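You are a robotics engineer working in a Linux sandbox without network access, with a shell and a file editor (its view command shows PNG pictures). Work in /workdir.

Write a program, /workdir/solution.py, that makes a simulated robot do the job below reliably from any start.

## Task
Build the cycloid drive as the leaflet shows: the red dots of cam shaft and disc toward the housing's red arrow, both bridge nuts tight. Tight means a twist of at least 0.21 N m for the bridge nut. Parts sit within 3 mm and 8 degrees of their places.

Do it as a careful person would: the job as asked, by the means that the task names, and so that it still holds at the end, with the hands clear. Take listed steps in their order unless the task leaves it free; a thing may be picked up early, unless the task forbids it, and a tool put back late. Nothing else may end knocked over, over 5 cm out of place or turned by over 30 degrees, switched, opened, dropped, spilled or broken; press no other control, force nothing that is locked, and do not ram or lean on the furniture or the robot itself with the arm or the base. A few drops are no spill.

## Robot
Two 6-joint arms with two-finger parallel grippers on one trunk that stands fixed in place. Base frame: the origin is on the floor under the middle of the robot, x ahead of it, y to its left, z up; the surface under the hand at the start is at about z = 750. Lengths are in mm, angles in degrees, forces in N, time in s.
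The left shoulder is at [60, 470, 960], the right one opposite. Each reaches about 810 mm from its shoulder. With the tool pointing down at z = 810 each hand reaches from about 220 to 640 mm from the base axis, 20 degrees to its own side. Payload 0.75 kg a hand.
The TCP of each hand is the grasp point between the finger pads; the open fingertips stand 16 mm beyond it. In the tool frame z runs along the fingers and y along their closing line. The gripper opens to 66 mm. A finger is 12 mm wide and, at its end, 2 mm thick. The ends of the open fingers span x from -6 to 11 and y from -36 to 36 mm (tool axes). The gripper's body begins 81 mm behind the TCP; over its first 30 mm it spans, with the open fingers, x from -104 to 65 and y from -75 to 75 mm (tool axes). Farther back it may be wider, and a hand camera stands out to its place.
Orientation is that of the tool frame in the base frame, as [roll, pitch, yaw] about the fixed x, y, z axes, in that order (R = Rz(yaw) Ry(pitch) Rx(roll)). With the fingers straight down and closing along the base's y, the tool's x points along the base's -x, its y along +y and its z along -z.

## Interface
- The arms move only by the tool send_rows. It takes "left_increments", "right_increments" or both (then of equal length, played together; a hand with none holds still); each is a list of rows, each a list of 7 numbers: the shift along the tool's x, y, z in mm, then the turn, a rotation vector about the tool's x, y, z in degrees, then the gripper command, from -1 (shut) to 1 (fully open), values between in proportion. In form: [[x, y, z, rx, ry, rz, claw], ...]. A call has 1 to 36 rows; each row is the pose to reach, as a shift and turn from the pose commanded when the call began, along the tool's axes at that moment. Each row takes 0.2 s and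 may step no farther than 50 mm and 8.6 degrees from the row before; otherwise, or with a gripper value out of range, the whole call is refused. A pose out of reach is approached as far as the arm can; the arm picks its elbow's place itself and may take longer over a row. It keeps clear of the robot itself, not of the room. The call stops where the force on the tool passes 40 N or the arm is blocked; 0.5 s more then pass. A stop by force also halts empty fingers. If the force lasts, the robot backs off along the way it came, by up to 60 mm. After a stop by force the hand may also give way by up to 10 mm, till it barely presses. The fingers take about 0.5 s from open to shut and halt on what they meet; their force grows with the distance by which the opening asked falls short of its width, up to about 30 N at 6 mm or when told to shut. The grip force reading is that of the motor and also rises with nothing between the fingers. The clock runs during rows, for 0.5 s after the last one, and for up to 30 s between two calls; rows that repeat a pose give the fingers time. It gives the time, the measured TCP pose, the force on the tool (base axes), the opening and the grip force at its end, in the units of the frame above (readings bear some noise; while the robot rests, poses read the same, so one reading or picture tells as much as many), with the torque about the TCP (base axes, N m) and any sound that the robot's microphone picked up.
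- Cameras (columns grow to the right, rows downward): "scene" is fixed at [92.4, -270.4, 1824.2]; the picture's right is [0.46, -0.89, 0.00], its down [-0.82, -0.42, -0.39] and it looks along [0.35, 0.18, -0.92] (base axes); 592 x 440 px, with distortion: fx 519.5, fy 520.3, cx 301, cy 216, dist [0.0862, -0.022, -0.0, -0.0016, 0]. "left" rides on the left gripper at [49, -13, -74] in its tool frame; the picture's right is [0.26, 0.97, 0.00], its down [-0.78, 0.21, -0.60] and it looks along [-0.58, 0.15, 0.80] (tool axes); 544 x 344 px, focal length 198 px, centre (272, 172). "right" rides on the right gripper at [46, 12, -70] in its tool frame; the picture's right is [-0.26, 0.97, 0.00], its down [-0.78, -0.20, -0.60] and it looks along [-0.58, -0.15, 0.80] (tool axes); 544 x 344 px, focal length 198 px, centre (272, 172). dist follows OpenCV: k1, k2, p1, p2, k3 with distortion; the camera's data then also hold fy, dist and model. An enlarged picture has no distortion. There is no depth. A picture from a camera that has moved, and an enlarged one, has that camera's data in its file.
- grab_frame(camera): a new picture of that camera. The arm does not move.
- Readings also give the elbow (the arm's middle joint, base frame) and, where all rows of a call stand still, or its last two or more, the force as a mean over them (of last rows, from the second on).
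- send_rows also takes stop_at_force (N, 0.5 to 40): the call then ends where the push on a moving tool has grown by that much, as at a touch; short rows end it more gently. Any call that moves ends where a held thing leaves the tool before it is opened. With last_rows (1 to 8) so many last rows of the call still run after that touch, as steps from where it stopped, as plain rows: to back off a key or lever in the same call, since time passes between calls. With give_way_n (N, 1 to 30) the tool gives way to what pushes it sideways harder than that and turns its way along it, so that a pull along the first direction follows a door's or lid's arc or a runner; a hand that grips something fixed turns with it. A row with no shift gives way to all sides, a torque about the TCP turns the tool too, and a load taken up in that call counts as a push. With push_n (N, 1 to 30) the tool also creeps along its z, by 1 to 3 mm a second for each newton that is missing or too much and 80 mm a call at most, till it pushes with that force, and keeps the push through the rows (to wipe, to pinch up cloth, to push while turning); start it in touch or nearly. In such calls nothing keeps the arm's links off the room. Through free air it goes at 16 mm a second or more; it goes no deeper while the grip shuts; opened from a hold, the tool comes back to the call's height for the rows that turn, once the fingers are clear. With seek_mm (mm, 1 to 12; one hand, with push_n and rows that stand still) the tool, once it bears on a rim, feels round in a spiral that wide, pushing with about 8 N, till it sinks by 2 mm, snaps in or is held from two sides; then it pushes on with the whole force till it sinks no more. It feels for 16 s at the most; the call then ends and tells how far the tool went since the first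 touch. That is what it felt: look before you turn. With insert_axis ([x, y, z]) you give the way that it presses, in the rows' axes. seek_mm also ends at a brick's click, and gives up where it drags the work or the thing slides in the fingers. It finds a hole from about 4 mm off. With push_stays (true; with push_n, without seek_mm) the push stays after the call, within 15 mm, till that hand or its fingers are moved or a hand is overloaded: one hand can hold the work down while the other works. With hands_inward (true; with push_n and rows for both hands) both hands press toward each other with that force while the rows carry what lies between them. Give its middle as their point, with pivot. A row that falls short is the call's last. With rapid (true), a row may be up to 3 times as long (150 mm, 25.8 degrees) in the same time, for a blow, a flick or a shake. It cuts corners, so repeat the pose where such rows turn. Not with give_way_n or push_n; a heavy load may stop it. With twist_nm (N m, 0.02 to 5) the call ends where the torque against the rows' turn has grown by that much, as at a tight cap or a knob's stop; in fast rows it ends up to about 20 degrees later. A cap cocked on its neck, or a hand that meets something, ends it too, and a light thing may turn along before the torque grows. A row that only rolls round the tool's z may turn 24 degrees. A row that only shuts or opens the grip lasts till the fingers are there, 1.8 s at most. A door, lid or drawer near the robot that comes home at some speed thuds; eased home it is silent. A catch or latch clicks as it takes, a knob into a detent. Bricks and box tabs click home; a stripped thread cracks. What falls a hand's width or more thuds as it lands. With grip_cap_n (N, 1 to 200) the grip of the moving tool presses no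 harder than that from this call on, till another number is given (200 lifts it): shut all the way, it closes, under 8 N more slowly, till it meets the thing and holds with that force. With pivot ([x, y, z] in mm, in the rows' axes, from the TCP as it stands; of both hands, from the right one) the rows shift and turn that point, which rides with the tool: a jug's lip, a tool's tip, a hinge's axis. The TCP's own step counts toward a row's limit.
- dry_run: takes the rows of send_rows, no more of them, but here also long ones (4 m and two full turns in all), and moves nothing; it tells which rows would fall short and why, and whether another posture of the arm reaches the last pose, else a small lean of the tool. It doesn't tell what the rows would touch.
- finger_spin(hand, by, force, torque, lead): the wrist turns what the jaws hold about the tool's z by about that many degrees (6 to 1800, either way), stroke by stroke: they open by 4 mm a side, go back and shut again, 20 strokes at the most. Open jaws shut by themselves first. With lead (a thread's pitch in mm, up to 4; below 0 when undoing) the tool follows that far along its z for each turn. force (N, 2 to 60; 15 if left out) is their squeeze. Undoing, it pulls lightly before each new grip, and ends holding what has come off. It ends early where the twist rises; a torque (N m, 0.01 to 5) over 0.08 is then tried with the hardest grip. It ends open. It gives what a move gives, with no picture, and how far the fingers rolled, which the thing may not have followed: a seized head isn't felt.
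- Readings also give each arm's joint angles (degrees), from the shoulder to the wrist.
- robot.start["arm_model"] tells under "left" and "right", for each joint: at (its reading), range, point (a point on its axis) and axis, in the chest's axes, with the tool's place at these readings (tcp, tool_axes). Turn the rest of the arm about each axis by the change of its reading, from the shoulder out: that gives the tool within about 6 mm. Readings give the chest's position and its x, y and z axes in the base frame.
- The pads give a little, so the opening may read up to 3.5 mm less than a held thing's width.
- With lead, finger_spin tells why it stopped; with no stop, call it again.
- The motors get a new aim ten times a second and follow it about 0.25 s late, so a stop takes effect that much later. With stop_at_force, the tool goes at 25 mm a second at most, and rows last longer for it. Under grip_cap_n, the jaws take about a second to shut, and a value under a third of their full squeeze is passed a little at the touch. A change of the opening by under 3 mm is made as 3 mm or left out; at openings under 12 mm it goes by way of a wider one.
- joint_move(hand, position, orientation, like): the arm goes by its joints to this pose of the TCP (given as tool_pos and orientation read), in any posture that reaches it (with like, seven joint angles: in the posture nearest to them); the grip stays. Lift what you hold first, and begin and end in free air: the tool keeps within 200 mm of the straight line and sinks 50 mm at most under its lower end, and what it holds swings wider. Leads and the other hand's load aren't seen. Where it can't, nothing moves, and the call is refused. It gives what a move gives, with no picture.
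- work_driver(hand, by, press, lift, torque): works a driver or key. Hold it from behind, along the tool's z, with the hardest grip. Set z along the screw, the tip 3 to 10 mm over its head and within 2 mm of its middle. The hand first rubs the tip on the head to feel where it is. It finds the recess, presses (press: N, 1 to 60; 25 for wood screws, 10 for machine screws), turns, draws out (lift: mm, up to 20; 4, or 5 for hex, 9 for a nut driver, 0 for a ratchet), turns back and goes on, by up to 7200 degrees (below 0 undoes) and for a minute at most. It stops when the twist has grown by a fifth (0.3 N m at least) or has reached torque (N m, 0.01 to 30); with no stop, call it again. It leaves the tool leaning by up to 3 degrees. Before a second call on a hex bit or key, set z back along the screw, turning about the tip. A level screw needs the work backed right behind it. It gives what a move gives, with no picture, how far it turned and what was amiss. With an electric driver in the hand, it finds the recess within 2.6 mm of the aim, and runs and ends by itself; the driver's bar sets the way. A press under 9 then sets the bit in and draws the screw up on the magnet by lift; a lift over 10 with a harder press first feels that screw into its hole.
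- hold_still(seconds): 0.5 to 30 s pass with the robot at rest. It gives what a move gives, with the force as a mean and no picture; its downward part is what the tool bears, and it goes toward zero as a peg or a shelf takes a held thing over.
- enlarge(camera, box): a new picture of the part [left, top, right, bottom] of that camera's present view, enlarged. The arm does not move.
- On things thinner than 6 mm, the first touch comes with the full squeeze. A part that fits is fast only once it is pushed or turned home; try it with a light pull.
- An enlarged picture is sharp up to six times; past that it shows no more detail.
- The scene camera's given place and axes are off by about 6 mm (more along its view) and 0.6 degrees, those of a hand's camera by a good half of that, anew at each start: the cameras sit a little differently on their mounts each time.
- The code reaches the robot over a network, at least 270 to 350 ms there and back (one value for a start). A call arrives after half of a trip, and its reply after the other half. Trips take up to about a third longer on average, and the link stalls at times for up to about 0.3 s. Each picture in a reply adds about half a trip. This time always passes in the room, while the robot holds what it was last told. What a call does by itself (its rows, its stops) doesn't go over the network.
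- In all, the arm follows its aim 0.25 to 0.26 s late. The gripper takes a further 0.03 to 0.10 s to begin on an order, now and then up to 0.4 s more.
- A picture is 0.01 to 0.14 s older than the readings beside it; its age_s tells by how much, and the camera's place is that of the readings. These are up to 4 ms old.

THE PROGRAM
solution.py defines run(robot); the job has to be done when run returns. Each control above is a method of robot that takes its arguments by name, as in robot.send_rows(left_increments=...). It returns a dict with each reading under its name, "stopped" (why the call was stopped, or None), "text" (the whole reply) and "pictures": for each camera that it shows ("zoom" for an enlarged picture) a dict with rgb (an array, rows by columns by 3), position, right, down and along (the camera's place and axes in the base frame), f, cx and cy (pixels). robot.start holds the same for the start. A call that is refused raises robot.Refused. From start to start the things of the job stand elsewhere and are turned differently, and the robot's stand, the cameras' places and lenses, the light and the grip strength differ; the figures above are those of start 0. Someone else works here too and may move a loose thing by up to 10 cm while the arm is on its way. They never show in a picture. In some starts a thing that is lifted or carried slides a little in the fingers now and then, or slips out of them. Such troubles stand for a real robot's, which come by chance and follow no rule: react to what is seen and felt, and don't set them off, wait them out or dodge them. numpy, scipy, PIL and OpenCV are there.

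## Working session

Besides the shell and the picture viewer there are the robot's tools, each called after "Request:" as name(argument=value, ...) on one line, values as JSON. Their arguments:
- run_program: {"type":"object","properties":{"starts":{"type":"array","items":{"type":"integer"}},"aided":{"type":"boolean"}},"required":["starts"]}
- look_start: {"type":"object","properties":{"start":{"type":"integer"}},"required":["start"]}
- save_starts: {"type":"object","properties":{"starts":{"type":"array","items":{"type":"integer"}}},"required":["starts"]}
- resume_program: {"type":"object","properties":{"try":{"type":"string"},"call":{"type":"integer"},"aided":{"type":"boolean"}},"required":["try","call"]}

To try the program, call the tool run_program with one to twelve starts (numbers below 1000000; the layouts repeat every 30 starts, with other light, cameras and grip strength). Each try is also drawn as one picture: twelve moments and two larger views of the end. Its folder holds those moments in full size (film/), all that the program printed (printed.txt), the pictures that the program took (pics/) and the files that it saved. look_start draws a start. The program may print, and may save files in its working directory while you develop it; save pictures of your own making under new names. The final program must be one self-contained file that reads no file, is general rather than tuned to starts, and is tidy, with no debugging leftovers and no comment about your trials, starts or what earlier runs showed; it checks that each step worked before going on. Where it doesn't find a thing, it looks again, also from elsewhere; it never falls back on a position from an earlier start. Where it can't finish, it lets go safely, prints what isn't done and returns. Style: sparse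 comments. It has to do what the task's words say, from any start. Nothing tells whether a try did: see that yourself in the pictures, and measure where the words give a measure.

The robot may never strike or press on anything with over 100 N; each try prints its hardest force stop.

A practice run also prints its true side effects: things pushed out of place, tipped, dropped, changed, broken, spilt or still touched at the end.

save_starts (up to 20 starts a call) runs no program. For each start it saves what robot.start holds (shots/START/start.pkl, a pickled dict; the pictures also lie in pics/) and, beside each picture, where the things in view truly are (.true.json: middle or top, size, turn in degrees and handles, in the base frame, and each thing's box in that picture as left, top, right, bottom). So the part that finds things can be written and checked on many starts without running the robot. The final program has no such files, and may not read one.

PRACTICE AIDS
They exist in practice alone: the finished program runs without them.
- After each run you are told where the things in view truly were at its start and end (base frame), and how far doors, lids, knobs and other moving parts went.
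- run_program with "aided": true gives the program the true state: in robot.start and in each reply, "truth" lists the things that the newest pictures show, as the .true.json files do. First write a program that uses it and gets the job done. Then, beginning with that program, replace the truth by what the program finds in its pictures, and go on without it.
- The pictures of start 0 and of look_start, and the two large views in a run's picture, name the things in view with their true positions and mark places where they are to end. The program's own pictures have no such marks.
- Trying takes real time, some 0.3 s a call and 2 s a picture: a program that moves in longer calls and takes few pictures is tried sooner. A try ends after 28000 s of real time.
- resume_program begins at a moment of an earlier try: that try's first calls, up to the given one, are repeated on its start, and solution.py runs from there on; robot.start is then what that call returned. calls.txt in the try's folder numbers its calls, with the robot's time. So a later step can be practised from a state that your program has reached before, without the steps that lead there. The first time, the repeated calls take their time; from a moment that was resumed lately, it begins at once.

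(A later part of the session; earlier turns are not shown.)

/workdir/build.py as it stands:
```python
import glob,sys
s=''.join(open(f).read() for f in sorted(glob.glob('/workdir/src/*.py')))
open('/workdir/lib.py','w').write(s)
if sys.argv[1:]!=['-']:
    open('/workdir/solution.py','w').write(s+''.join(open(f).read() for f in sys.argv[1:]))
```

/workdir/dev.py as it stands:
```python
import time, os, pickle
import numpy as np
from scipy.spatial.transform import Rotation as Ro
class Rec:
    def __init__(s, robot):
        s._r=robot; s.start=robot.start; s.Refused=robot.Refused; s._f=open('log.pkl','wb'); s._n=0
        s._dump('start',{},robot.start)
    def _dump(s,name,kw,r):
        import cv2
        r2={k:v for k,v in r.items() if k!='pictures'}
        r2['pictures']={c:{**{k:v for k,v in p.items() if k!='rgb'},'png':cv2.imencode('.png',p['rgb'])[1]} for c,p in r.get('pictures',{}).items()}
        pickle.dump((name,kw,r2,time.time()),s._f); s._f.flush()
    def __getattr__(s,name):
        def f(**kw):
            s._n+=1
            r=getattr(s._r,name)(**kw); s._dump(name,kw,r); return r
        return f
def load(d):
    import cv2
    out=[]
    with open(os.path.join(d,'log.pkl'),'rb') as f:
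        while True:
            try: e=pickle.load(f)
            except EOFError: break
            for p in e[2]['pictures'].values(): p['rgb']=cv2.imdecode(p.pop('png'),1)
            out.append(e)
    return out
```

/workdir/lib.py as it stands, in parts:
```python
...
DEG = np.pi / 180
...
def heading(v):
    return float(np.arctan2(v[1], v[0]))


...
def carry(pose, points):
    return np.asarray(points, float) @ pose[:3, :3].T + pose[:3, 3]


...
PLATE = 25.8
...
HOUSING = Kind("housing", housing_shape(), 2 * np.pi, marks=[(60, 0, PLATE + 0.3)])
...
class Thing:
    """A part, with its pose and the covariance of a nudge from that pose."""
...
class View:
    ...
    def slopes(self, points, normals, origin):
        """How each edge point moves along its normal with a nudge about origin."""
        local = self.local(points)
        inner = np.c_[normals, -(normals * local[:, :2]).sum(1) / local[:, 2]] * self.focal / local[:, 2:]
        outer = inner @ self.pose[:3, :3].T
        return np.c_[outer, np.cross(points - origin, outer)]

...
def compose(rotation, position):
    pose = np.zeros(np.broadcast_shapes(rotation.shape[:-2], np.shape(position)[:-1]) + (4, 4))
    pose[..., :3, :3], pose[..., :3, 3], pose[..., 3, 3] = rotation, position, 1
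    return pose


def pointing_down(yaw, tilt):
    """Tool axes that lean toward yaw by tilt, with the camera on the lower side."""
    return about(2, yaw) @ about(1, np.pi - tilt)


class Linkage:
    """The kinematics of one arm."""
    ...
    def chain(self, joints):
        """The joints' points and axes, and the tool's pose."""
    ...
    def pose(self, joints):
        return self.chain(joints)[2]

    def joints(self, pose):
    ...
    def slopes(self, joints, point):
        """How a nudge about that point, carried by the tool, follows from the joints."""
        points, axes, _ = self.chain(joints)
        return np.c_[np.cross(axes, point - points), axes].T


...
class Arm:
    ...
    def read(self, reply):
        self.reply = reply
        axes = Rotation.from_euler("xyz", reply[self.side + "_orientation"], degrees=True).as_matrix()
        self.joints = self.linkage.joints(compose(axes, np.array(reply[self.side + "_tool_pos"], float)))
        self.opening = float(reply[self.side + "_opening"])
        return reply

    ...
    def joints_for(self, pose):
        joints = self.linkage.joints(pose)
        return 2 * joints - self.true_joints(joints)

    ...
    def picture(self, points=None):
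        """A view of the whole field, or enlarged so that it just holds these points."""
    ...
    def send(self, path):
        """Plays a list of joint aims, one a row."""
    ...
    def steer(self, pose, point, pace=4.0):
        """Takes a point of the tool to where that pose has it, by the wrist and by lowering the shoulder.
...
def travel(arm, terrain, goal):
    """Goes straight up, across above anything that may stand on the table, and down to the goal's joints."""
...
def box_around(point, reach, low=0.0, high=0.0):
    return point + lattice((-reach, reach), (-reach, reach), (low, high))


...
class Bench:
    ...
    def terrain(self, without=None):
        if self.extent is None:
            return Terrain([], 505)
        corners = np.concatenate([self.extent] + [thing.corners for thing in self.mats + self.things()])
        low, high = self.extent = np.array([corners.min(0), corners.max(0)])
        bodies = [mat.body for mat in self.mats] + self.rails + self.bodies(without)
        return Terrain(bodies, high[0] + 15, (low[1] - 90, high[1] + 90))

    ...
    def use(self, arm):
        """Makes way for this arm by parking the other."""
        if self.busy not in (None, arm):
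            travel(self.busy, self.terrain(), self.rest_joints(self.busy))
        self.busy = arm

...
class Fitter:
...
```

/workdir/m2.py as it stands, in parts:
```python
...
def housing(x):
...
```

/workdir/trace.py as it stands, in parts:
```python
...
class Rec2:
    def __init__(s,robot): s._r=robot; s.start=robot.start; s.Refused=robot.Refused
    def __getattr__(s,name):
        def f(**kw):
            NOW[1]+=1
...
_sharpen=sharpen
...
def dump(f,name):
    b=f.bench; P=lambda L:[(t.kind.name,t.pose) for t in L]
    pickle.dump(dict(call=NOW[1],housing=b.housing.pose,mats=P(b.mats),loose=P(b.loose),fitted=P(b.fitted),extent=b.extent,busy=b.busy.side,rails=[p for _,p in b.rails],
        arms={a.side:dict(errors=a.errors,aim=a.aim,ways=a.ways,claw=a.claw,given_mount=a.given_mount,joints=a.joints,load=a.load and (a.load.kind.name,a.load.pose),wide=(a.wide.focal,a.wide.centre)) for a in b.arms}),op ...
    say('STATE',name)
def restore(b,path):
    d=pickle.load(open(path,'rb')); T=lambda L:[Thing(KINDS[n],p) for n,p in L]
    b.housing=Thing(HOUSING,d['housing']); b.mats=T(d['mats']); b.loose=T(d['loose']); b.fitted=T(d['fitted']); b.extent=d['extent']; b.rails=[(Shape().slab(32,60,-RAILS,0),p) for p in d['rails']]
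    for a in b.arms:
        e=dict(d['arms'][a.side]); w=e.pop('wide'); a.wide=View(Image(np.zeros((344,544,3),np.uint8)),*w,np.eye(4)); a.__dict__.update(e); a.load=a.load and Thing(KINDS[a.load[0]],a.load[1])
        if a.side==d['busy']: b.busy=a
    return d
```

```bash
cd /workdir && awk '/STATE pins/{f=1} f' runs/013_start18/trace.txt | cut -c1-170 | grep -v '^ *File\|^    ' | head -150
```

```text
   847 #428 STATE pins
   861 #433   study cam shaft k53 n2 sc 0.71 [334.24  71.41 783.29] lean 0.6 d [ 0.13  0.63 -2.51  0.2   0.57  1.28]
   872 #436   see grip cam shaft k55 sc 0.71 sh 1.00 d [ 0.81  1.51 -2.83  0.26 -0.33 -1.78]
   876 #438   steer [1.09 0.12 0.81] F[0. 0. 2.] op25.7
   878 #439   steer [0.23 0.56 1.97] F[-1.  1.  3.] op25.7
   879 #440   steer [0.65 0.77 2.99] F[ -6. -12.   1.] op25.7
   880 #441   grip right cam shaft [334.  71. 786.] lean 0 tilt 7 [ 0.4   0.15  3.02  0.32 -0.02  0.27] F[4. 7. 4.] op9.0
   888 #443   see inspect cam shaft k56 sc 0.67 sh 0.65 d [-0.65  0.22 -0.34 -0.6  -0.21  0.88]
   888 #443   inspect [ 3.4  -0.13 11.98] [ 0.12 -0.01 -0.99]
   888 #444   see sight_housing housing k57 sc 0.84 sh 0.41 d [ 0.11 -0.21 -0.2   0.04 -0.02  0.18]
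   892 #446   steer [1.06 0.64 0.74] F[1. 2. 2.] op9.0
   894 #447   steer [1.57 1.29 1.06] F[-1. -4.  2.] op9.0
   895 #448   steer [-0.44 -0.07  0.65] F[-4. -3.  1.] op9.0
   896 #449   steer [-0.19 -0.39  0.23] F[-3. -4.  1.] op9.0
   898 #450   steer [ 0.01  0.01 -0.17] F[-1. -2.  1.] op9.0
   900 #451   steer [ 0.09 -1.07 -2.79] F[-1. -2.  5.] op9.0
   905 #452   wiggle F[2. 2. 2.] op9.0
   905 #452   enter True 8.9 [-0.73  0.06  0.93  0.56  0.22]
   907 #453   insert [-0.81  0.22  0.74  0.33  0.2 ] F[ 8. 10. -3.] op9.0
   910 #456   see sight_housing housing k58 sc 0.83 sh 0.45 d [-0.12  0.32 -0.16  0.1  -0.12  0.  ]
   910 #457   see measure cam shaft k59 sc 0.77 sh 0.89 d [-0.18 -0.46 -0.56 -0.83  0.68  2.59]
   910 #457   measure True cam shaft [ 0.39 -0.3  -9.46] lean 1.1 yaw 2.6
   910 #457   install DONE cam shaft cpu 48
   910 #457 STATE shaft
   924 #462   study bush k60 n2 sc 0.72 [394.98 126.05 764.92] lean 0.3 d [-0.83  0.05 -2.68  0.1   0.3   0.21]
   929 #464   see grip bush k62 sc 0.08 sh 0.97 d [0. 0. 0. 0. 0. 0.]
   929 #464   grip left bush [395. 126. 768.] lean 0 tilt 21 None F[ 0. -1.  3.] op45.6
   973 #491   sweep 13 views
   973 #491   collect bush [(462, 135, 768, 0, 0.91)]
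   973 #491   search bush [394.98 126.05 767.6 ]
   987 #496   study bush k63 n2 sc 0.73 [461.22 134.66 764.5 ] lean 0.3 d [-0.97 -0.01 -3.1   0.2   0.16  0.42]
   992 #498   see grip bush k65 sc 0.89 sh 1.00 d [ 0.25 -0.33 -1.69  0.11  0.13  0.  ]
   996 #500   steer [ 1.5  -1.91  1.42] F[-1.  2.  3.] op45.6
   997 #501   steer [-0.33  0.38 -0.99] F[-0.  2.  3.] op45.6
   999 #502   steer [ 0.59 -0.05 -0.17] F[-1.  2.  3.] op45.6
  1000 #503   grip left bush [461. 135. 768.] lean 0 tilt 21 [-0.27  0.49  0.4  -0.06  0.35  0.23] F[-1. -0.  2.] op28.9
  1004 #505   see inspect bush k66 sc 0.81 sh 0.84 d [-1.78  0.2  -0.23 -0.04 -0.22  0.03]
  1004 #505   inspect [ 1.97  0.19 14.48] [-0.36  0.   -0.93]
  1004 #506   see sight_housing housing k67 sc 0.69 sh 0.50 d [-0.26  0.12 -0.26 -0.12  0.05  0.1 ]
  1008 #508   steer [-1.15 -1.12 -0.78] F[ 0. -0.  4.] op28.9
  1010 #509   steer [1.22 0.49 1.15] F[-2.  2.  1.] op28.9
  1012 #510   steer [0.71 0.38 1.69] F[-10.  13.  -1.] op28.9
  1013 #511   steer [-1.34 -1.61  5.68] F[ 4. -5.  0.] op28.9
  1014 #512   steer [0.13 0.59 2.85] F[-7. 11. -0.] op28.9
  1016 #513   steer [-0.33 -0.7  -1.23] F[-7. 10. -1.] op28.9
  1016 #513   enter True 46.7 [ 0.33  0.7  43.43  0.55  0.23]
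  1019 #515   steer [ 2.46 -0.68  6.92] F[ 2. -2.  2.] op28.9
  1020 #516   steer [-0.12  0.8   4.32] F[ 5. -9.  4.] op28.9
  1022 #517   steer [0.22 0.04 3.65] F[1. 0. 4.] op28.9
  1024 #518   steer [-0.15  0.64 -4.53] F[-7. 12.  4.] op28.9
  1029 #519   wiggle F[ 3. -4.  1.] op28.9
  1029 #519   enter True 19.8 [-1.24  0.59 10.27  1.07 -0.23]
  1032 #520   insert [ 0.42 -0.51  1.89  0.67  0.2 ] F[ 2. -2.  2.] op28.9
  1036 #523   see sight_housing housing k68 sc 0.73 sh 0.52 d [-0.18  0.28  0.06  0.09  0.04 -0.01]
  1036 #524   see measure bush k69 sc 0.81 sh 0.60 d [ 0.73 -0.03 -0.86  0.4   0.39  0.01]
  1036 #524   measure True bush [ 3.23  0.7  -0.86] lean 0.6 yaw 60.0
  1036 #524   install DONE bush cpu 51
  1036 #524 STATE bush
  1052 #529   study lobed disc k70 n2 sc 0.88 [ 311.   -317.22  768.91] lean 0.3 d [  0.67  -0.28   0.91   0.2   -0.19 -90.03]
  1058 #531   see grip lobed disc k72 sc 0.86 sh 0.95 d [ 0.5   0.08  0.84 -0.07 -0.22 -0.02]
  1062 #533   steer [-0.36 -0.19  0.7 ] F[1. 0. 4.] op54.6
  1063 #534   steer [1.09 0.66 0.07] F[-1. -2.  2.] op54.6
  1065 #535   steer [1.65 1.72 1.22] F[-1. -0.  3.] op54.6
  1066 #536   grip right lobed disc [ 311. -317.  768.] lean 0 tilt 0 [ 0.36  1.04  0.79  0.28 -0.29  0.09] F[-1. -1.  2.] op37.8
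  1072 #538   see inspect lobed disc k73 sc 0.76 sh 0.77 d [-0.92  0.   -0.11 -0.17 -0.15 -0.24]
  1072 #538   inspect [ 1.42 -0.04 14.4 ] [ 0.01  0.   -1.  ]
  1072 #539   see sight_housing housing k74 sc 0.69 sh 0.28 d [ 0.51 -0.68 -0.07 -0.09 -0.21 -0.18]
  1076 #541   steer [ 0.56  0.99 -0.7 ] F[1. 1. 2.] op37.8
  1078 #542   steer [ 0.15 -1.72  0.98] F[1. 1. 2.] op37.8
  1079 #543   steer [-0.49  0.88  1.44] F[1. 1. 1.] op37.8
  1081 #544   steer [-0.15  0.94  1.02] F[-2. -2.  1.] op37.8
  1082 #545   steer [ 1.47 -0.62  0.63] F[1. 0. 1.] op37.8
  1084 #546   steer [-0.35 -0.81 -4.51] F[-6. -5.  7.] op37.8
  1090 #547   wiggle F[-3. -2.  1.] op37.8
  1090 #547   enter True 19.2 [-0.03 -1.14 12.1   0.7  -0.31]
  1092 #548   insert [0.36 0.26 0.11 0.34 0.27] F[1. 0. 2.] op37.8
  1096 #551   see sight_housing housing k75 sc 0.67 sh 0.30 d [ 0.12  0.37 -0.11 -0.02 -0.24  0.08]
  1096 #552   see measure lobed disc k76 sc 0.80 sh 0.92 d [-0.29 -0.06 -0.33  0.01  0.2   0.16]
  1096 #552   measure True lobed disc [ 2.98 -0.29 -0.33] lean 0.2 yaw 0.2
  1096 #552   install DONE lobed disc cpu 53
  1096 #552 STATE disc
  1105 #556   study output flange k77 n2 sc 0.82 [ 381.88 -450.3   781.74] lean 0.3 d [-0.13 -0.35  2.49 -0.26 -0.16  0.02]
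  1115 #562   see align_flange output flange k79 sc 0.78 sh 0.93 d [ 0.4  -0.17  2.33 -0.19 -0.44  0.  ]
  1115 #562   see align_flange output flange k80 sc 0.80 sh 0.90 d [ 0.89 -0.44  3.33  0.   -0.49 -0.  ]
  1115 #562   see align_flange output flange k81 sc 0.88 sh 0.89 d [ 1.78 -0.42  3.66  0.15 -0.57  0.  ]
  1115 #562   flange yaw 35.0 k82 [-10. -13. -10. -19. -13.   1.  -4.  15.  16.  11.  15.  67.  71.  10.  15.  17.  14. -21. -18. -26. -25. -22. -25. -22. -21. -24. -18. 
  1122 #564   see grip output flange k85 sc 0.81 sh 0.96 d [ 0.29 -0.22  2.41 -0.45 -0.59 -0.  ]
  1126 #566   steer [-0.11 -0.34 -0.81] F[ 1. -1.  4.] op44.1
  1127 #567   steer [ 0.97 -0.04 -0.17] F[ 1. -0.  3.] op44.1
  1129 #568   grip right output flange [ 382. -450.  779.] lean 0 tilt 0 [ 0.97  0.08 -0.78  0.24 -0.71  0.08] F[-5. -0.  4.] op27.3
  1134 #570   see inspect output flange k86 sc 0.74 sh 0.82 d [-0.53  0.15 -0.15 -0.35  0.36 -0.  ]
  1134 #570   inspect [ 1.6  -0.03 15.96] [ 0.   -0.02 -1.  ]
  1134 #571   see sight_housing housing k87 sc 0.76 sh 0.36 d [-0.63 -0.27 -0.26  0.03  0.01 -0.03]
  1138 #573   steer [ 1.06 -0.4   1.33] F[0. 1. 2.] op27.3
  1140 #574   steer [-0.1   0.58  0.18] F[-1.  1.  2.] op27.3
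  1141 #575   steer [ 0.39 -0.09  0.37] F[1. 2. 2.] op27.3
  1143 #576   steer [0.7  0.43 1.48] F[1. 0. 1.] op27.3
  1144 #577   steer [-0.4  -0.43  1.35] F[2. 3. 1.] op27.3
  1146 #578   steer [ 0.58  0.03 -0.42] F[-4. -5. -0.] op27.3
  1146 #578   enter True 26.7 [-0.58 -0.03 22.62  0.48  0.27]
  1150 #579   insert [ 1.98  0.96  1.46  0.23 -0.01] F[0. 1. 2.] op27.3
  1153 #582   see sight_housing housing k88 sc 0.77 sh 0.42 d [ 0.14  0.23 -0.3   0.13 -0.13  0.03]
  1153 #583   see measure output flange k89 sc 0.74 sh 0.94 d [ 1.06  0.26 -0.3  -0.19 -0.15 -0.01]
  1153 #583   measure True output flange [0.03 1.09 2.39] lean 0.2 yaw 180.0
  1153 #583   install DONE output flange cpu 56
  1153 #583 STATE flange
  1173 #591   study bridge plate k90 n1 sc 0.89 [ 467.55 -359.01  771.7 ] lean 1.3 d [ 0.02 -0.11  1.7  -0.   -1.26 -0.06]
  1180 #593   see grip bridge plate k91 sc 0.89 sh 0.81 d [ 0.33 -0.26  1.89 -0.01 -1.33 -0.16]
  1184 #595   steer [ 0.73  0.5  -2.01] F[-6. -1. 11.] op60.8
  1185 #596   steer [-4.03 -0.84 -7.28] F[-9. -2. 21.] op61.2
  1187 #597   steer [-4.46 -0.76 -8.26] F[-12.  -3.  29.] op60.8
  1188 #598 STOPPED send_rows stopped in row 1 (right hand): the force on the tool passed its limit at 40 N (the readings are from after the stop); the commanded pose is 
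  1191 #600   grip raised Stopped('stopped in row 1 (right hand): the force on the tool passed its limit at 40 N (the readings are from after the stop); the commanded pos
  1211 #608   study bridge plate k92 n1 sc 0.54 [ 474.25 -359.59  774.41] lean 0.7 d [ 6.66 -0.62  4.41 -0.46  0.53  0.46]
  1218 #610   see grip bridge plate k93 sc 0.54 sh 0.81 d [ 2.58 -7.95  2.54 -0.07 -0.81  0.02]
  1222 #612   steer [-1.04 -0.28 -1.58] F[-1.  1.  7.] op60.8
  1224 #613   steer [-1.59 -0.06 -6.3 ] F[-5. -0. 18.] op60.8
  1226 #614   steer [-3.94 -0.19 -7.37] F[-9. -2. 28.] op61.2
  1231 #617   grip right bridge plate [ 474. -360.  770.] lean 0 tilt 7 None F[ 0.  2. -4.] op61.6
  1254 #631   sweep 7 views
  1254 #631   collect bridge plate [(482, -347, 770, 0, 0.95)]
  1254 #631   search bridge plate [ 474.25 -359.59  770.  ]
  1275 #639   study bridge plate k94 n1 sc 0.89 [ 481.45 -347.71  771.87] lean 1.2 d [-0.01 -0.45  1.87 -0.02 -1.24 -0.12]
  1282 #641   see grip bridge plate k95 sc 0.88 sh 0.82 d [-0.02 -0.17  1.62  0.01 -1.31 -0.12]
  1286 #643   steer [-0.65  0.63 -2.3 ] F[ 0.  0. 10.] op61.6
  1288 #644   steer [-2.02  0.06 -7.43] F[-7. -2. 20.] op61.6
  1289 #645   steer [-4.91 -0.37 -8.32] F[-11.  -4.  32.] op61.6
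  1290 #646 STOPPED send_rows stopped in row 1 (right hand): the force on the tool passed its limit at 40 N (the readings are from after the stop); the commanded pose is 
  1293 #648   grip raised Stopped('stopped in row 1 (right hand): the force on the tool passed its limit at 40 N (the readings are from after the stop); the commanded pos
  1313 #656   study bridge plate k96 n1 sc 0.51 [ 488.64 -350.82  775.2 ] lean 1.2 d [ 7.1  -3.15  5.2  -0.44  1.06  0.24]
  1321 #658   see grip bridge plate k97 sc 0.55 sh 0.83 d [ 0.96 -1.39 -0.69 -0.54  0.5  -0.25]
  1325 #660   steer [-0.88 -0.43 -1.03] F[-5. -1.  3.] op61.6
  1326 #661   steer [-2.61 -1.17 -5.1 ] F[-7. -2.  8.] op61.6
  1328 #662   steer [-2.92 -1.07 -5.73] F[-7. -2. 17.] op61.6
  1334 #665   grip right bridge plate [ 489. -351.  775.] lean 0 tilt 14 None F[ 1.  2. -5.] op61.2
  1358 #681   sweep 8 views
  1358 #681   collect bridge plate [(492, -305, 770, 0, 0.95)]
  1358 #681   search bridge plate [ 488.64 -350.82  775.2 ]
  1379 #689   study bridge plate k98 n1 sc 0.89 [ 491.17 -305.91  771.57] lean 1.2 d [-0.24 -0.43  1.57  0.18 -1.21 -0.17]
  1383 #691   see grip bridge plate k99 sc 0.93 sh 0.81 d [ 0.76 -0.21  1.78 -0.05  0.04 -0.03]
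  1386 #693   steer [ 0.62  0.03 -1.98] F[-2. -1.  8.] op60.8
  1388 #694   steer [-1.23 -0.7  -6.8 ] F[-6. -3. 18.] op60.8
  1390 #695   steer [-4.36 -1.59 -7.99] F[-8. -4. 26.] op60.8
  1395 #698   grip right bridge plate [ 491. -306.  770.] lean 0 tilt 7 None F[ 0.  0. -4.] op60.8
  1426 #720   sweep 11 views
  1426 #720   collect bridge plate [(499, -300, 770, 0, 0.95)]
  1426 #720   search bridge plate [ 491.17 -305.91  770.  ]
  1447 #728   study bridge plate k100 n1 sc 0.89 [ 498.23 -300.64  771.44] lean 1.3 d [-0.24 -0.37  1.44  0.2  -1.25 -0.03]
  1451 #730   see grip bridge plate k101 sc 0.94 sh 0.80 d [ 0.92 -0.19  1.53 -0.06  0.04 -0.01]
  1455 #732   steer [ 0.15 -0.27 -2.4 ] F[-0.  0. 10.] op60.8
```

```bash
cd /workdir && ls runs && cat t2.py | head -40 && ls runs/01[0-2]* | head -40
```

```text
002_start1
004_start0
005_start0
006_start0
006_start1
006_start2
007_start0
007_start1
007_start10
007_start11
007_start2
007_start3
007_start4
007_start5
007_start6
007_start7
007_start8
007_start9
008_start1
008_start22
009_start0
009_start1
009_start10
009_start11
009_start2
009_start3
009_start4
009_start5
009_start6
009_start7
009_start8
009_start9
010_start19
010_start4
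011_start4
012_start4
013_start18
013_start4
014_start18

import sys; sys.path.insert(0,'/workdir')
from dev import Rec
import pickle
np.set_printoptions(precision=2,suppress=True,linewidth=200)
LOG=open('trace.txt','w')
def say(*a): print(*a,file=LOG,flush=True)
TILTS=np.array([0,7,-7,14,-14,21,-21,30,-30,40,-40,45,-45,50,-50])*DEG
AZ=np.arange(24)*15*DEG
def holds(kind):
    axes=pointing_down(AZ[None,:],TILTS[:,None]+0*AZ)
    return compose(axes,Z*kind.grip[1]-axes@np.array([PAD_X,0,TIP-0.7]))
def costs(arm,ter,kind,pose):
    poses=pose@holds(kind); q=arm.joints_for(poses)
    f=ter.headroom(poses,finger_points(kind.grip[0]+8),2); b=ter.headroom(poses,BODY_POINTS,6)
    c=np.abs(TILTS)[:,None]/(10*DEG)+np.abs(q[...,5])/(180*DEG)+np.abs(q[...,3])/(90*DEG)
    return c+1e3*((arm.leeway(q)<2*DEG)|(f<1)|(b<5)),poses
def sharpen(thing,view,others=(),reach=5.0,step=0.8,slack=(0.2,0.1*DEG)):
    slack=np.repeat(slack,3); own=np.linalg.inv(thing.spread)
    found=match(view,thing.shape,[thing.pose],grid(reach,step,view.pose[:3,:2].T),step,others)
    if not found: return None
    fit=Fit(view,thing.shape,found[0][1],thing.pose,np.linalg.inv(thing.spread+np.diag(slack**2)),others)
    firm,pull=fit.softened(slack)
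    thing.spread=np.linalg.inv(own+firm); thing.pose=nudge(thing.pose,thing.spread@(firm@gap(thing.pose,fit.pose)+pull))
    return fit
N=[0]
def keep(view,items,name):
    im=np.clip(255*(view.rgb/230.)**.7,0,255).astype(np.uint8)
    for sh,T in items:
        P,_,_=view.contour(sh,T)
        for u in view.project(P): cv2.circle(im,tuple(int(round(a*16)) for a in u),8,(0,255,0),-1,cv2.LINE_AA,4)
    cv2.imwrite(f'k{N[0]:03d}_{name}.jpg',im[...,::-1]); N[0]+=1
def state(a):
    r=a.reply; s=a.side
    return f"t{r['time_s']:.0f} stop={r['stopped']} F{np.array(r[s+'_ft_force'])} T{np.array(r[s+'_ft_torque'])} lag{(a.aim-a.joints)/DEG} op{a.opening} gf{r[s+'_grasp_force']}"
def line(a,pose,pace=12,n=3):
    p0=a.pose_at(a.aim+SAG*a.linkage.torques(a.aim)); g=gap(p0,pose)
    return a.go([a.joints_for(nudge(p0,g*k/n)) for k in range(1,n+1)],pace)
def calibrate(robot,arms,H,ter):
    S=[]
runs/010_start19:
calls.txt
film
film.png
k000_pick.jpg
k001_hand.jpg
k002_hand2.jpg
k003_housing.jpg
k004_hand3.jpg
k005_after.jpg
k006_pick.jpg
k007_hand.jpg
k008_hand2.jpg
k009_housing.jpg
k010_hand3.jpg
k011_after.jpg
k012_pick.jpg
k013_hand.jpg
k014_hand2.jpg
k015_housing.jpg
k016_hand3.jpg
k017_after.jpg
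k018_pick.jpg
k019_hand.jpg
k020_hand2.jpg
k021_housing.jpg
k022_hand3.jpg
k023_after.jpg
k024_pick.jpg
k025_hand.jpg
k026_hand2.jpg
k027_housing.jpg
k028_hand3.jpg
k029_after.jpg
k030_pick.jpg
k031_hand.jpg
k032_hand2.jpg
k033_housing.jpg
k034_hand3.jpg
k035_after.jpg
```

```bash
cd /workdir && cat > t6.py <<'E'
def run(robot):
    f=Fitter(Rec2(robot)); b=f.bench; restore(b,'/workdir/runs/013_start18/state_survey.pkl'); R=[]
    a=b.arms[1]; b.use(a); H=b.housing.pose
    def rec(tag,pic=False):
        r=a.reply; s=a.side
        d=dict(tag=tag,aim=a.aim.copy(),q=a.joints.copy(),ja=np.array(r[s+'_joint angles']),F=np.array(r[s+'_ft_force']),T=np.array(r[s+'_ft_torque']),tool=a.tool)
        if pic:
            v=a.picture(box_around(H[:3,3]+Z*PLATE,60)); t=Thing(HOUSING,H,3,2*DEG); fit=_sharpen(t,v,[],5); d['seen']=carry(fit.pose,Z*PLATE); d['q2']=a.joints.copy()
        R.append(d)
    h=heading(H[:3,3]-a.linkage.shoulder)
    T=compose(pointing_down(h,0.),H[:3,3]+Z*(PLATE+85))
    travel(a,b.terrain(),a.joints_for(T)); rec('start',True)
    for k in range(2): a.send([a.aim]*2); rec('hold')
    base=a.aim.copy()
    for k in range(5): a.send([base+np.r_[0,0,0,0,0,0.01*DEG*(-1)**k]]*2); rec('tiny',True)
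    for j,step,n in ((5,.15,6),(5,-.15,6),(4,.1,7),(4,-.1,7),(3,.1,7),(3,-.1,7),(1,.12,8),(0,.08,6),(0,-.08,6)):
        for k in range(n):
            q=a.aim.copy(); q[j]+=step*DEG; a.send([q]*2); rec(f'j{j}{step:+}',j==4)
    pickle.dump(R,open('steer.pkl','wb'))
E
python3 build.py trace.py t6.py
```

```text
(no output)
```

Request:
resume_program(try="013_start18", call=149, aided=true)

```text
start 18: the program crashed; ended at 288 s after 0 calls; force stops 0; side effects: none; picture: runs/015_start18/film.png
truly, at the start (base frame, mm): drive housing middle [408.0, -87.0, 786.0], turned 15.0 degrees; ring pin middle [320.0, 309.0, 771.0], turned -179.0 degrees; ring pin middle [483.0, 165.0, 771.0], turned 117.0 degrees; ring pin middle [431.0, 254.0, 771.0], turned 119.0 degrees; ring pin middle [408.0, 168.0, 771.0], turned -140.0 degrees; ring pin middle [442.0, 323.0, 763.0], turned -66.0 degrees; ring pin middle [310.0, 240.0, 771.0], turned 149.0 degrees; ring pin middle [353.0, 305.0, 771.0], turned -106.0 degrees; ring pin middle [429.0, 289.0, 771.0], turned 43.0 degrees; ring pin middle [273.0, 236.0, 763.0], turned 127.0 degrees; cam shaft middle [324.0, 73.0, 786.0], turned -149.0 degrees; bronze bush middle [387.0, 124.0, 768.0], turned -74.0 degrees; lobed disc middle [300.0, -320.0, 768.0], turned 103.0 degrees; output flange middle [371.0, -453.0, 779.0], turned 35.0 degrees; bridge plate middle [457.0, -362.0, 770.0], turned -85.0 degrees; bridge nut middle [481.0, 294.0, 765.0], turned 82.0 degrees
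truly, at the end (base frame, mm): drive housing middle [408.0, -87.0, 786.0], turned 15.0 degrees; ring pin middle [320.0, 309.0, 771.0], turned -179.0 degrees; ring pin middle [483.0, 165.0, 771.0], turned 117.0 degrees; ring pin middle [431.0, 254.0, 771.0], turned 119.0 degrees; ring pin middle [408.0, 168.0, 771.0], turned -140.0 degrees; ring pin middle [442.0, 323.0, 763.0], turned -66.0 degrees; ring pin middle [310.0, 240.0, 771.0], turned 149.0 degrees; ring pin middle [353.0, 305.0, 771.0], turned -106.0 degrees; ring pin middle [429.0, 289.0, 771.0], turned 43.0 degrees; ring pin middle [273.0, 236.0, 763.0], turned 127.0 degrees; cam shaft middle [324.0, 73.0, 786.0], turned -149.0 degrees; bronze bush middle [387.0, 124.0, 768.0], turned -74.0 degrees; lobed disc middle [300.0, -320.0, 768.0], turned 103.0 degrees; output flange middle [371.0, -453.0, 779.0], turned 35.0 degrees; bridge plate middle [457.0, -362.0, 770.0], turned -85.0 degrees; bridge nut middle [481.0, 294.0, 765.0], turned 82.0 degrees
Traceback (most recent call last):
  File "solution.py", line 1875, in run
    f=Fitter(Rec2(robot)); b=f.bench; restore(b,'/workdir/runs/013_start18/state_survey.pkl'); R=[]
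  File "solution.py", line 1549, in __init__
    self.robot, self.bench = robot, Bench(robot)
                                    ~~~~~^^^^^^^
  File "solution.py", line 1250, in __init__
    self.arms = [Arm(robot, "left"), Arm(robot, "right")]
                 ~~~^^^^^^^^^^^^^^^
  File "solution.py", line 699, in __init__
    wide = robot.start["pictures"][side]
           ~~~~~~~~~~~~~~~~~~~~~~~^^^^^^
KeyError: 'left'
```

```bash
cd /workdir && ls shots | head -3 && python3 - <<'E'
s=open('trace.py').read()
s=s.replace("def __init__(s,robot): s._r=robot; s.start=robot.start; s.Refused=robot.Refused",
"""def __init__(s,robot):
        s._r=robot; s.start=robot.start; s.Refused=robot.Refused
        if 'left' not in s.start.get('pictures',{}) or 'right' not in s.start['pictures']: s.start=pickle.load(open('/workdir/shots/0/start.pkl','rb'))""")
s=s.replace("    return d\n","    for a in b.arms: a.read(a.robot.hold_still(seconds=0.5))\n    return d\n")
open('trace.py','w').write(s)
E
python3 build.py trace.py t6.py
```

```text
0
1
10
```

Request:
resume_program(try="013_start18", call=149, aided=true)

```text
start 18: the program ran to its end; ended at 392 s after 91 calls; force stops 0; side effects: none; picture: runs/016_start18/film.png
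truly, at the start (base frame, mm): drive housing middle [408.0, -87.0, 786.0], turned 15.0 degrees; ring pin middle [320.0, 309.0, 771.0], turned -179.0 degrees; ring pin middle [483.0, 165.0, 771.0], turned 117.0 degrees; ring pin middle [431.0, 254.0, 771.0], turned 119.0 degrees; ring pin middle [408.0, 168.0, 771.0], turned -140.0 degrees; ring pin middle [442.0, 323.0, 763.0], turned -66.0 degrees; ring pin middle [310.0, 240.0, 771.0], turned 149.0 degrees; ring pin middle [353.0, 305.0, 771.0], turned -106.0 degrees; ring pin middle [429.0, 289.0, 771.0], turned 43.0 degrees; ring pin middle [273.0, 236.0, 763.0], turned 127.0 degrees; cam shaft middle [324.0, 73.0, 786.0], turned -149.0 degrees; bronze bush middle [387.0, 124.0, 768.0], turned -74.0 degrees; lobed disc middle [300.0, -320.0, 768.0], turned 103.0 degrees; output flange middle [371.0, -453.0, 779.0], turned 35.0 degrees; bridge plate middle [457.0, -362.0, 770.0], turned -85.0 degrees; bridge nut middle [481.0, 294.0, 765.0], turned 82.0 degrees
truly, at the end (base frame, mm): drive housing middle [408.0, -87.0, 786.0], turned 15.0 degrees; ring pin middle [320.0, 309.0, 771.0], turned -179.0 degrees; ring pin middle [483.0, 165.0, 771.0], turned 117.0 degrees; ring pin middle [431.0, 254.0, 771.0], turned 119.0 degrees; ring pin middle [408.0, 168.0, 771.0], turned -140.0 degrees; ring pin middle [442.0, 323.0, 763.0], turned -66.0 degrees; ring pin middle [310.0, 240.0, 771.0], turned 149.0 degrees; ring pin middle [353.0, 305.0, 771.0], turned -106.0 degrees; ring pin middle [429.0, 289.0, 771.0], turned 43.0 degrees; ring pin middle [273.0, 236.0, 763.0], turned 127.0 degrees; cam shaft middle [324.0, 73.0, 786.0], turned -149.0 degrees; bronze bush middle [387.0, 124.0, 768.0], turned -74.0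 degrees; lobed disc middle [300.0, -320.0, 768.0], turned 103.0 degrees; output flange middle [371.0, -453.0, 779.0], turned 35.0 degrees; bridge plate middle [457.0, -362.0, 770.0], turned -85.0 degrees; bridge nut middle [481.0, 294.0, 765.0], turned 82.0 degrees
```

```bash
cd /workdir && cat > an4.py <<'E'
from lib import *
import pickle
np.set_printoptions(precision=2,suppress=True,linewidth=220,floatmode='fixed',sign=' ')
R=pickle.load(open('runs/016_start18/steer.pkl','rb'))
L=Linkage((60,-470,960)); d0=R[0]; print(d0['q']/DEG,(d0['q']-d0['aim'])/DEG)
for d in R:
    tau=L.slopes(d['q'],L.pose(d['q'])[:3,3]).T@np.r_[d['F']/1000,d['T']]
    print(f"{d['tag']:7}",(d['q']-d0['q'])/DEG,tau,(d['seen']-d0['seen']) if 'seen' in d else '')
E
python3 an4.py
```

```text
[48.22 51.66 55.92 -3.13 74.79 -2.06] [ 0.03  0.53  0.49  0.05  0.41 -0.17]
start   [ 0.00  0.00  0.00  0.00  0.00  0.00] [ 0.26  0.95  2.88  0.18  2.04  0.04] [ 0.00  0.00  0.00]
hold    [-0.03  0.16 -0.22 -0.00  0.05 -0.03] [ 0.24  0.84  2.50  0.08  1.75 -0.04] 
hold    [-0.03  0.19 -0.27  0.00  0.08 -0.03] [-0.02  0.57  2.10  0.11  1.53  0.05] 
tiny    [-0.04  0.24 -0.36  0.00  0.12 -0.04] [ 0.29  0.16  1.94  0.16  1.58  0.00] [-0.04 -0.01  0.04]
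tiny    [-0.04  0.19 -0.28  0.00 -0.02 -0.04] [ 0.08  0.13  1.73  0.01  1.45 -0.03] [-0.10 -0.00 -0.08]
tiny    [-0.05  0.22 -0.37  0.00  0.05 -0.05] [ 0.09  0.36  1.76  0.07  1.33 -0.04] [ 0.14 -0.14 -0.11]
tiny    [-0.05  0.26 -0.43  0.01  0.07  0.04] [ 0.13  0.25  1.29  0.07  1.00 -0.00] [ 0.12 -0.10 -0.16]
tiny    [-0.06  0.29 -0.46  0.01  0.07  0.13] [-0.38 -0.24  0.09 -0.12  0.30  0.01] [ 0.13 -0.19 -0.12]
j5+0.15 [-0.06  0.30 -0.44  0.01  0.05  0.13] [ 0.38 -0.37  0.04  0.10  0.28 -0.05] 
j5+0.15 [-0.05  0.30 -0.41  0.01  0.02  0.14] [ 0.11 -0.53 -0.07  0.01  0.27  0.00] 
j5+0.15 [-0.05  0.34 -0.44  0.02  0.02  0.44] [-0.51 -0.21  0.52 -0.19  0.58 -0.03] 
j5+0.15 [-0.05  0.35 -0.43  0.02  0.00  0.44] [ 0.38 -0.15  0.60  0.20  0.60 -0.00] 
j5+0.15 [-0.05  0.36 -0.42  0.02 -0.01  0.45] [ 0.22  0.40  0.65  0.16  0.37  0.03] 
j5+0.15 [-0.06  0.34 -0.12 -0.16 -0.46  1.10] [-0.34  0.42  0.87 -0.15  0.41 -0.04] 
j5-0.15 [-0.06  0.34 -0.12 -0.16 -0.46  1.10] [-0.32  0.51  0.97 -0.10  0.47 -0.02] 
j5-0.15 [-0.10  0.38 -0.21 -0.06 -0.32  1.03] [ 0.30  0.24  0.82  0.11  0.46 -0.01] 
j5-0.15 [-0.09  0.37 -0.19 -0.07 -0.35  0.74] [-0.16  0.42  0.64  0.01  0.21  0.03] 
j5-0.15 [-0.09  0.34 -0.13 -0.07 -0.38  0.75] [ 0.12  0.05  0.12  0.07 -0.04  0.01] 
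j5-0.15 [-0.09  0.34 -0.12 -0.08 -0.38  0.65] [-0.01  0.48  0.83  0.08  0.38  0.03] 
j5-0.15 [-0.08  0.35 -0.14 -0.08 -0.39  0.46] [-0.33  0.69  1.37 -0.03  0.76  0.02] 
j4+0.1  [-0.09  0.41 -0.25 -0.09 -0.24  0.45] [-0.16 -0.92 -1.45 -0.08 -0.75  0.00] [ 0.08 -0.31 -0.43]
j4+0.1  [-0.08  0.38 -0.14 -0.09 -0.32  0.46] [ 0.25 -0.66 -1.18  0.11 -0.65  0.01] [ 0.10 -0.31 -0.42]
j4+0.1  [-0.08  0.36 -0.08 -0.09 -0.36  0.46] [ 0.11 -0.99 -1.54  0.00 -0.79 -0.02] [ 0.11 -0.23 -0.35]
j4+0.1  [-0.07  0.37  0.02 -0.09 -0.37  0.48] [-0.62 -0.60 -1.86 -0.15 -1.23  0.09] [-0.04  0.01 -0.25]
j4+0.1  [-0.06  0.35  0.09 -0.09 -0.43  0.48] [ 0.21 -0.86 -1.44  0.04 -0.75  0.00] [-0.03  0.01 -0.32]
j4+0.1  [-0.05  0.37  0.07 -0.10 -0.22  0.49] [ 0.28  0.31  1.02  0.13  0.55 -0.01] [ 0.10  0.19 -0.16]
j4+0.1  [-0.06  0.35  0.10 -0.10 -0.23  0.48] [-0.45 -0.33 -0.69 -0.17 -0.43  0.01] [ 0.13  0.12 -0.11]
j4-0.1  [-0.06  0.36  0.11 -0.10 -0.25  0.48] [ 0.17 -0.11 -0.19  0.08 -0.11  0.04] [ 0.07  0.14 -0.16]
j4-0.1  [-0.06  0.33  0.16 -0.10 -0.27  0.48] [ 0.01 -0.22 -0.20  0.07 -0.05  0.06] [ 0.09  0.16 -0.11]
j4-0.1  [-0.05  0.41  0.04 -0.10 -0.14  0.38] [-0.11  0.27 -0.02  0.01 -0.12 -0.01] [ 0.12  0.09 -0.18]
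j4-0.1  [-0.05  0.41  0.04 -0.10 -0.14  0.38] [ 0.12  0.51  0.76  0.11  0.35 -0.01] [ 0.10  0.16 -0.17]
j4-0.1  [-0.05  0.39  0.05 -0.10 -0.11  0.49] [-0.65  0.78  2.28 -0.23  1.43 -0.03] [ 0.13  0.15 -0.22]
j4-0.1  [-0.05  0.41 -0.04 -0.10 -0.05  0.38] [-0.33  0.41  1.74 -0.03  1.17  0.02] [ 0.14  0.12 -0.14]
j4-0.1  [-0.02  0.36 -0.03 -0.11 -0.44  0.03] [-0.04 -0.36 -0.66 -0.11 -0.27 -0.01] [-0.04 -0.12 -0.16]
j3+0.1  [-0.02  0.37 -0.02 -0.11 -0.45  0.03] [-0.05 -0.07 -0.08 -0.14  0.09 -0.04] 
j3+0.1  [-0.02  0.38 -0.01 -0.11 -0.47  0.03] [-0.08 -0.91 -1.18 -0.10 -0.44 -0.03] 
j3+0.1  [-0.04  0.42 -0.11  0.22 -0.39  0.22] [-0.23 -0.17  0.05 -0.17  0.11 -0.01] 
j3+0.1  [-0.04  0.42 -0.11  0.22 -0.39  0.22] [-0.35 -0.34 -0.08 -0.19  0.08 -0.01] 
j3+0.1  [-0.04  0.43 -0.12  0.22 -0.39  0.32] [ 0.24 -0.39 -0.10  0.03 -0.00 -0.03] 
j3+0.1  [-0.04  0.42 -0.13  0.53 -0.36  0.14] [-0.22 -0.15 -0.75 -0.14 -0.58  0.02] 
j3+0.1  [-0.04  0.44 -0.11  0.52 -0.30  0.13] [ 0.09 -0.86 -1.86 -0.11 -1.05 -0.01] 
j3-0.1  [-0.04  0.45 -0.10  0.52 -0.32  0.13] [ 0.38  0.11  0.33  0.10  0.18 -0.01] 
j3-0.1  [-0.04  0.45 -0.10  0.52 -0.32  0.13] [ 0.07 -0.05  0.26 -0.03  0.23 -0.04] 
j3-0.1  [-0.04  0.44 -0.11  0.52 -0.30  0.13] [ 0.22 -0.04 -0.20  0.02 -0.12 -0.02] 
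j3-0.1  [-0.07  0.36  0.06  0.42 -0.49  0.14] [ 0.17 -1.10 -1.66  0.04 -0.74 -0.02] 
j3-0.1  [-0.07  0.33  0.11  0.42 -0.52  0.14] [ 0.65 -0.61 -1.32  0.29 -0.73  0.02] 
j3-0.1  [-0.08  0.35  0.09  0.42 -0.52  0.14] [-0.18 -0.06  0.26  0.04  0.26  0.02] 
j3-0.1  [-0.08  0.38  0.03  0.42 -0.48  0.13] [-0.25  0.31  0.40 -0.00  0.23  0.05] 
j1+0.12 [-0.03  0.42  0.04 -0.00 -0.34  0.19] [-0.10  1.02  2.08  0.09  1.15  0.02] 
j1+0.12 [-0.06  0.43  0.01 -0.00 -0.33  0.16] [-0.14  0.84  1.99  0.07  1.18  0.02] 
j1+0.12 [-0.06  0.42  0.01 -0.00 -0.32  0.16] [-0.09 -0.18  1.51  0.05  1.33  0.00] 
j1+0.12 [-0.09  0.35  0.14  0.00 -0.58  0.14] [-0.08 -1.22 -1.32 -0.01 -0.42  0.01] 
j1+0.12 [-0.08  0.40  0.08 -0.00 -0.47  0.14] [-0.28 -0.34 -0.21 -0.05  0.09 -0.00] 
j1+0.12 [-0.06  0.57  0.20 -0.01 -0.66  0.17] [ 0.19  0.06  1.40  0.01  1.09 -0.04] 
j1+0.12 [-0.07  0.64  0.10 -0.01 -0.53  0.16] [ 0.23 -0.77  0.34  0.01  0.64 -0.03] 
j1+0.12 [-0.07  0.65  0.11 -0.01 -0.55  0.16] [ 0.37 -1.06 -0.17  0.08  0.44  0.02] 
j0+0.08 [-0.06  0.70  0.07 -0.01 -0.57  0.18] [ 0.08 -0.87 -0.71 -0.06 -0.06 -0.01] 
j0+0.08 [-0.09  0.82  0.04  0.09 -0.65  0.12] [-0.07 -1.06 -0.23 -0.12  0.45 -0.03] 
j0+0.08 [-0.08  0.82  0.09  0.09 -0.70  0.13] [-0.52 -0.39  0.27 -0.29  0.55 -0.05] 
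j0+0.08 [-0.00  0.94  0.18  0.06 -0.61 -0.08] [-0.11  0.03  1.20 -0.09  0.97 -0.00] 
j0+0.08 [ 0.06  0.93  0.21  0.06 -0.64 -0.13] [ 0.03 -0.19  0.62 -0.04  0.61 -0.01] 
j0+0.08 [ 0.11  0.99  0.21  0.06 -0.59 -0.08] [ 0.00  0.12  0.84 -0.03  0.67 -0.01] 
j0-0.08 [ 0.11  0.98  0.24  0.06 -0.62 -0.07] [ 0.27 -0.34  0.60  0.09  0.69  0.01] 
j0-0.08 [ 0.14  0.98  0.27  0.06 -0.66 -0.04] [-0.02 -0.26 -0.51  0.00 -0.26  0.01] 
j0-0.08 [ 0.15  0.97  0.31  0.06 -0.68 -0.03] [ 0.01 -0.01 -0.10 -0.01 -0.05  0.02] 
j0-0.08 [ 0.15  0.98  0.31  0.06 -0.69 -0.03] [-0.09 -0.73 -0.52 -0.02 -0.06 -0.01] 
j0-0.08 [ 0.16  0.98  0.30  0.06 -0.68 -0.02] [ 0.05 -1.55 -1.51  0.02 -0.42 -0.02] 
j0-0.08 [ 0.08  0.99  0.31  0.07 -0.68  0.20] [ 0.13  0.23  0.51  0.12  0.24  0.02] 
```

```bash
cd /workdir && cat > t6.py <<'E'
def run(robot):
    f=Fitter(Rec2(robot)); b=f.bench; restore(b,'/workdir/runs/013_start18/state_survey.pkl'); R=[]
    a=b.arms[1]; b.use(a); H=b.housing.pose
    def rec(tag,pic=False):
        r=a.reply; s=a.side
        R.append(dict(tag=tag,t=r['time_s'],aim=a.aim.copy(),q=a.joints.copy(),ja=np.array(r[s+'_joint angles']),F=np.array(r[s+'_ft_force']),T=np.array(r[s+'_ft_torque']),tool=a.tool))
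    h=heading(H[:3,3]-a.linkage.shoulder)
    T=compose(pointing_down(h,0.),H[:3,3]+Z*(PLATE+85))
    travel(a,b.terrain(),a.joints_for(T)); rec('start',True)
    W=np.r_[0,0,0,0,0,3*DEG]
    for k in range(4): a.read(a.robot.hold_still(seconds=3)); rec('hold')
    for k in range(4): a.send([a.aim+W,a.aim,a.aim]); rec('roll')
    for j,step,n in ((4,.1,7),(4,-.1,7),(3,.1,7),(3,-.1,7),(1,.4,1),(1,0,5),(2,.3,1),(2,0,4),(0,.1,1),(0,0,3)):
        for k in range(n):
            q=a.aim.copy(); q[j]+=step*DEG; a.send([q+W,q,q]); rec(f'j{j}{step:+}',j==4)
    pickle.dump(R,open('steer.pkl','wb'))
E
python3 build.py trace.py t6.py; cat > an4.py <<'E'
from lib import *
import pickle,sys
np.set_printoptions(precision=2,suppress=True,linewidth=220,floatmode='fixed',sign=' ')
R=pickle.load(open(sys.argv[1]+'/steer.pkl','rb'))
L=Linkage((60,-470,960)); d0=R[0]; print(d0['q']/DEG,(d0['q']-d0['aim'])/DEG)
for d in R:
    pts=L.chain(d['q'])[0]
    tau=(L.slopes(d['q'],pts[3]).T@np.r_[d['F']/1000,0,0,0])[:3]
    print(f"{d['tag']:7}{d['t']-d0['t']:4.0f}",(d['q']-d0['q'])/DEG,tau,d['ja'][[0,1,3,4,5,6]].round(1).tolist()[1:])
E
```

```text
(no output)
```

Request:
resume_program(try="013_start18", call=149, aided=true)

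```text
start 18: the program ran to its end; ended at 382 s after 55 calls; force stops 0; side effects: none; picture: runs/017_start18/film.png
truly, at the start (base frame, mm): drive housing middle [408.0, -87.0, 786.0], turned 15.0 degrees; ring pin middle [320.0, 309.0, 771.0], turned -179.0 degrees; ring pin middle [483.0, 165.0, 771.0], turned 117.0 degrees; ring pin middle [431.0, 254.0, 771.0], turned 119.0 degrees; ring pin middle [408.0, 168.0, 771.0], turned -140.0 degrees; ring pin middle [442.0, 323.0, 763.0], turned -66.0 degrees; ring pin middle [310.0, 240.0, 771.0], turned 149.0 degrees; ring pin middle [353.0, 305.0, 771.0], turned -106.0 degrees; ring pin middle [429.0, 289.0, 771.0], turned 43.0 degrees; ring pin middle [273.0, 236.0, 763.0], turned 127.0 degrees; cam shaft middle [324.0, 73.0, 786.0], turned -149.0 degrees; bronze bush middle [387.0, 124.0, 768.0], turned -74.0 degrees; lobed disc middle [300.0, -320.0, 768.0], turned 103.0 degrees; output flange middle [371.0, -453.0, 779.0], turned 35.0 degrees; bridge plate middle [457.0, -362.0, 770.0], turned -85.0 degrees; bridge nut middle [481.0, 294.0, 765.0], turned 82.0 degrees
truly, at the end (base frame, mm): drive housing middle [408.0, -87.0, 786.0], turned 15.0 degrees; ring pin middle [320.0, 309.0, 771.0], turned -179.0 degrees; ring pin middle [483.0, 165.0, 771.0], turned 117.0 degrees; ring pin middle [431.0, 254.0, 771.0], turned 119.0 degrees; ring pin middle [408.0, 168.0, 771.0], turned -140.0 degrees; ring pin middle [442.0, 323.0, 763.0], turned -66.0 degrees; ring pin middle [310.0, 240.0, 771.0], turned 149.0 degrees; ring pin middle [353.0, 305.0, 771.0], turned -106.0 degrees; ring pin middle [429.0, 289.0, 771.0], turned 43.0 degrees; ring pin middle [273.0, 236.0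, 763.0], turned 127.0 degrees; cam shaft middle [324.0, 73.0, 786.0], turned -149.0 degrees; bronze bush middle [387.0, 124.0, 768.0], turned -74.0 degrees; lobed disc middle [300.0, -320.0, 768.0], turned 103.0 degrees; output flange middle [371.0, -453.0, 779.0], turned 35.0 degrees; bridge plate middle [457.0, -362.0, 770.0], turned -85.0 degrees; bridge nut middle [481.0, 294.0, 765.0], turned 82.0 degrees
```

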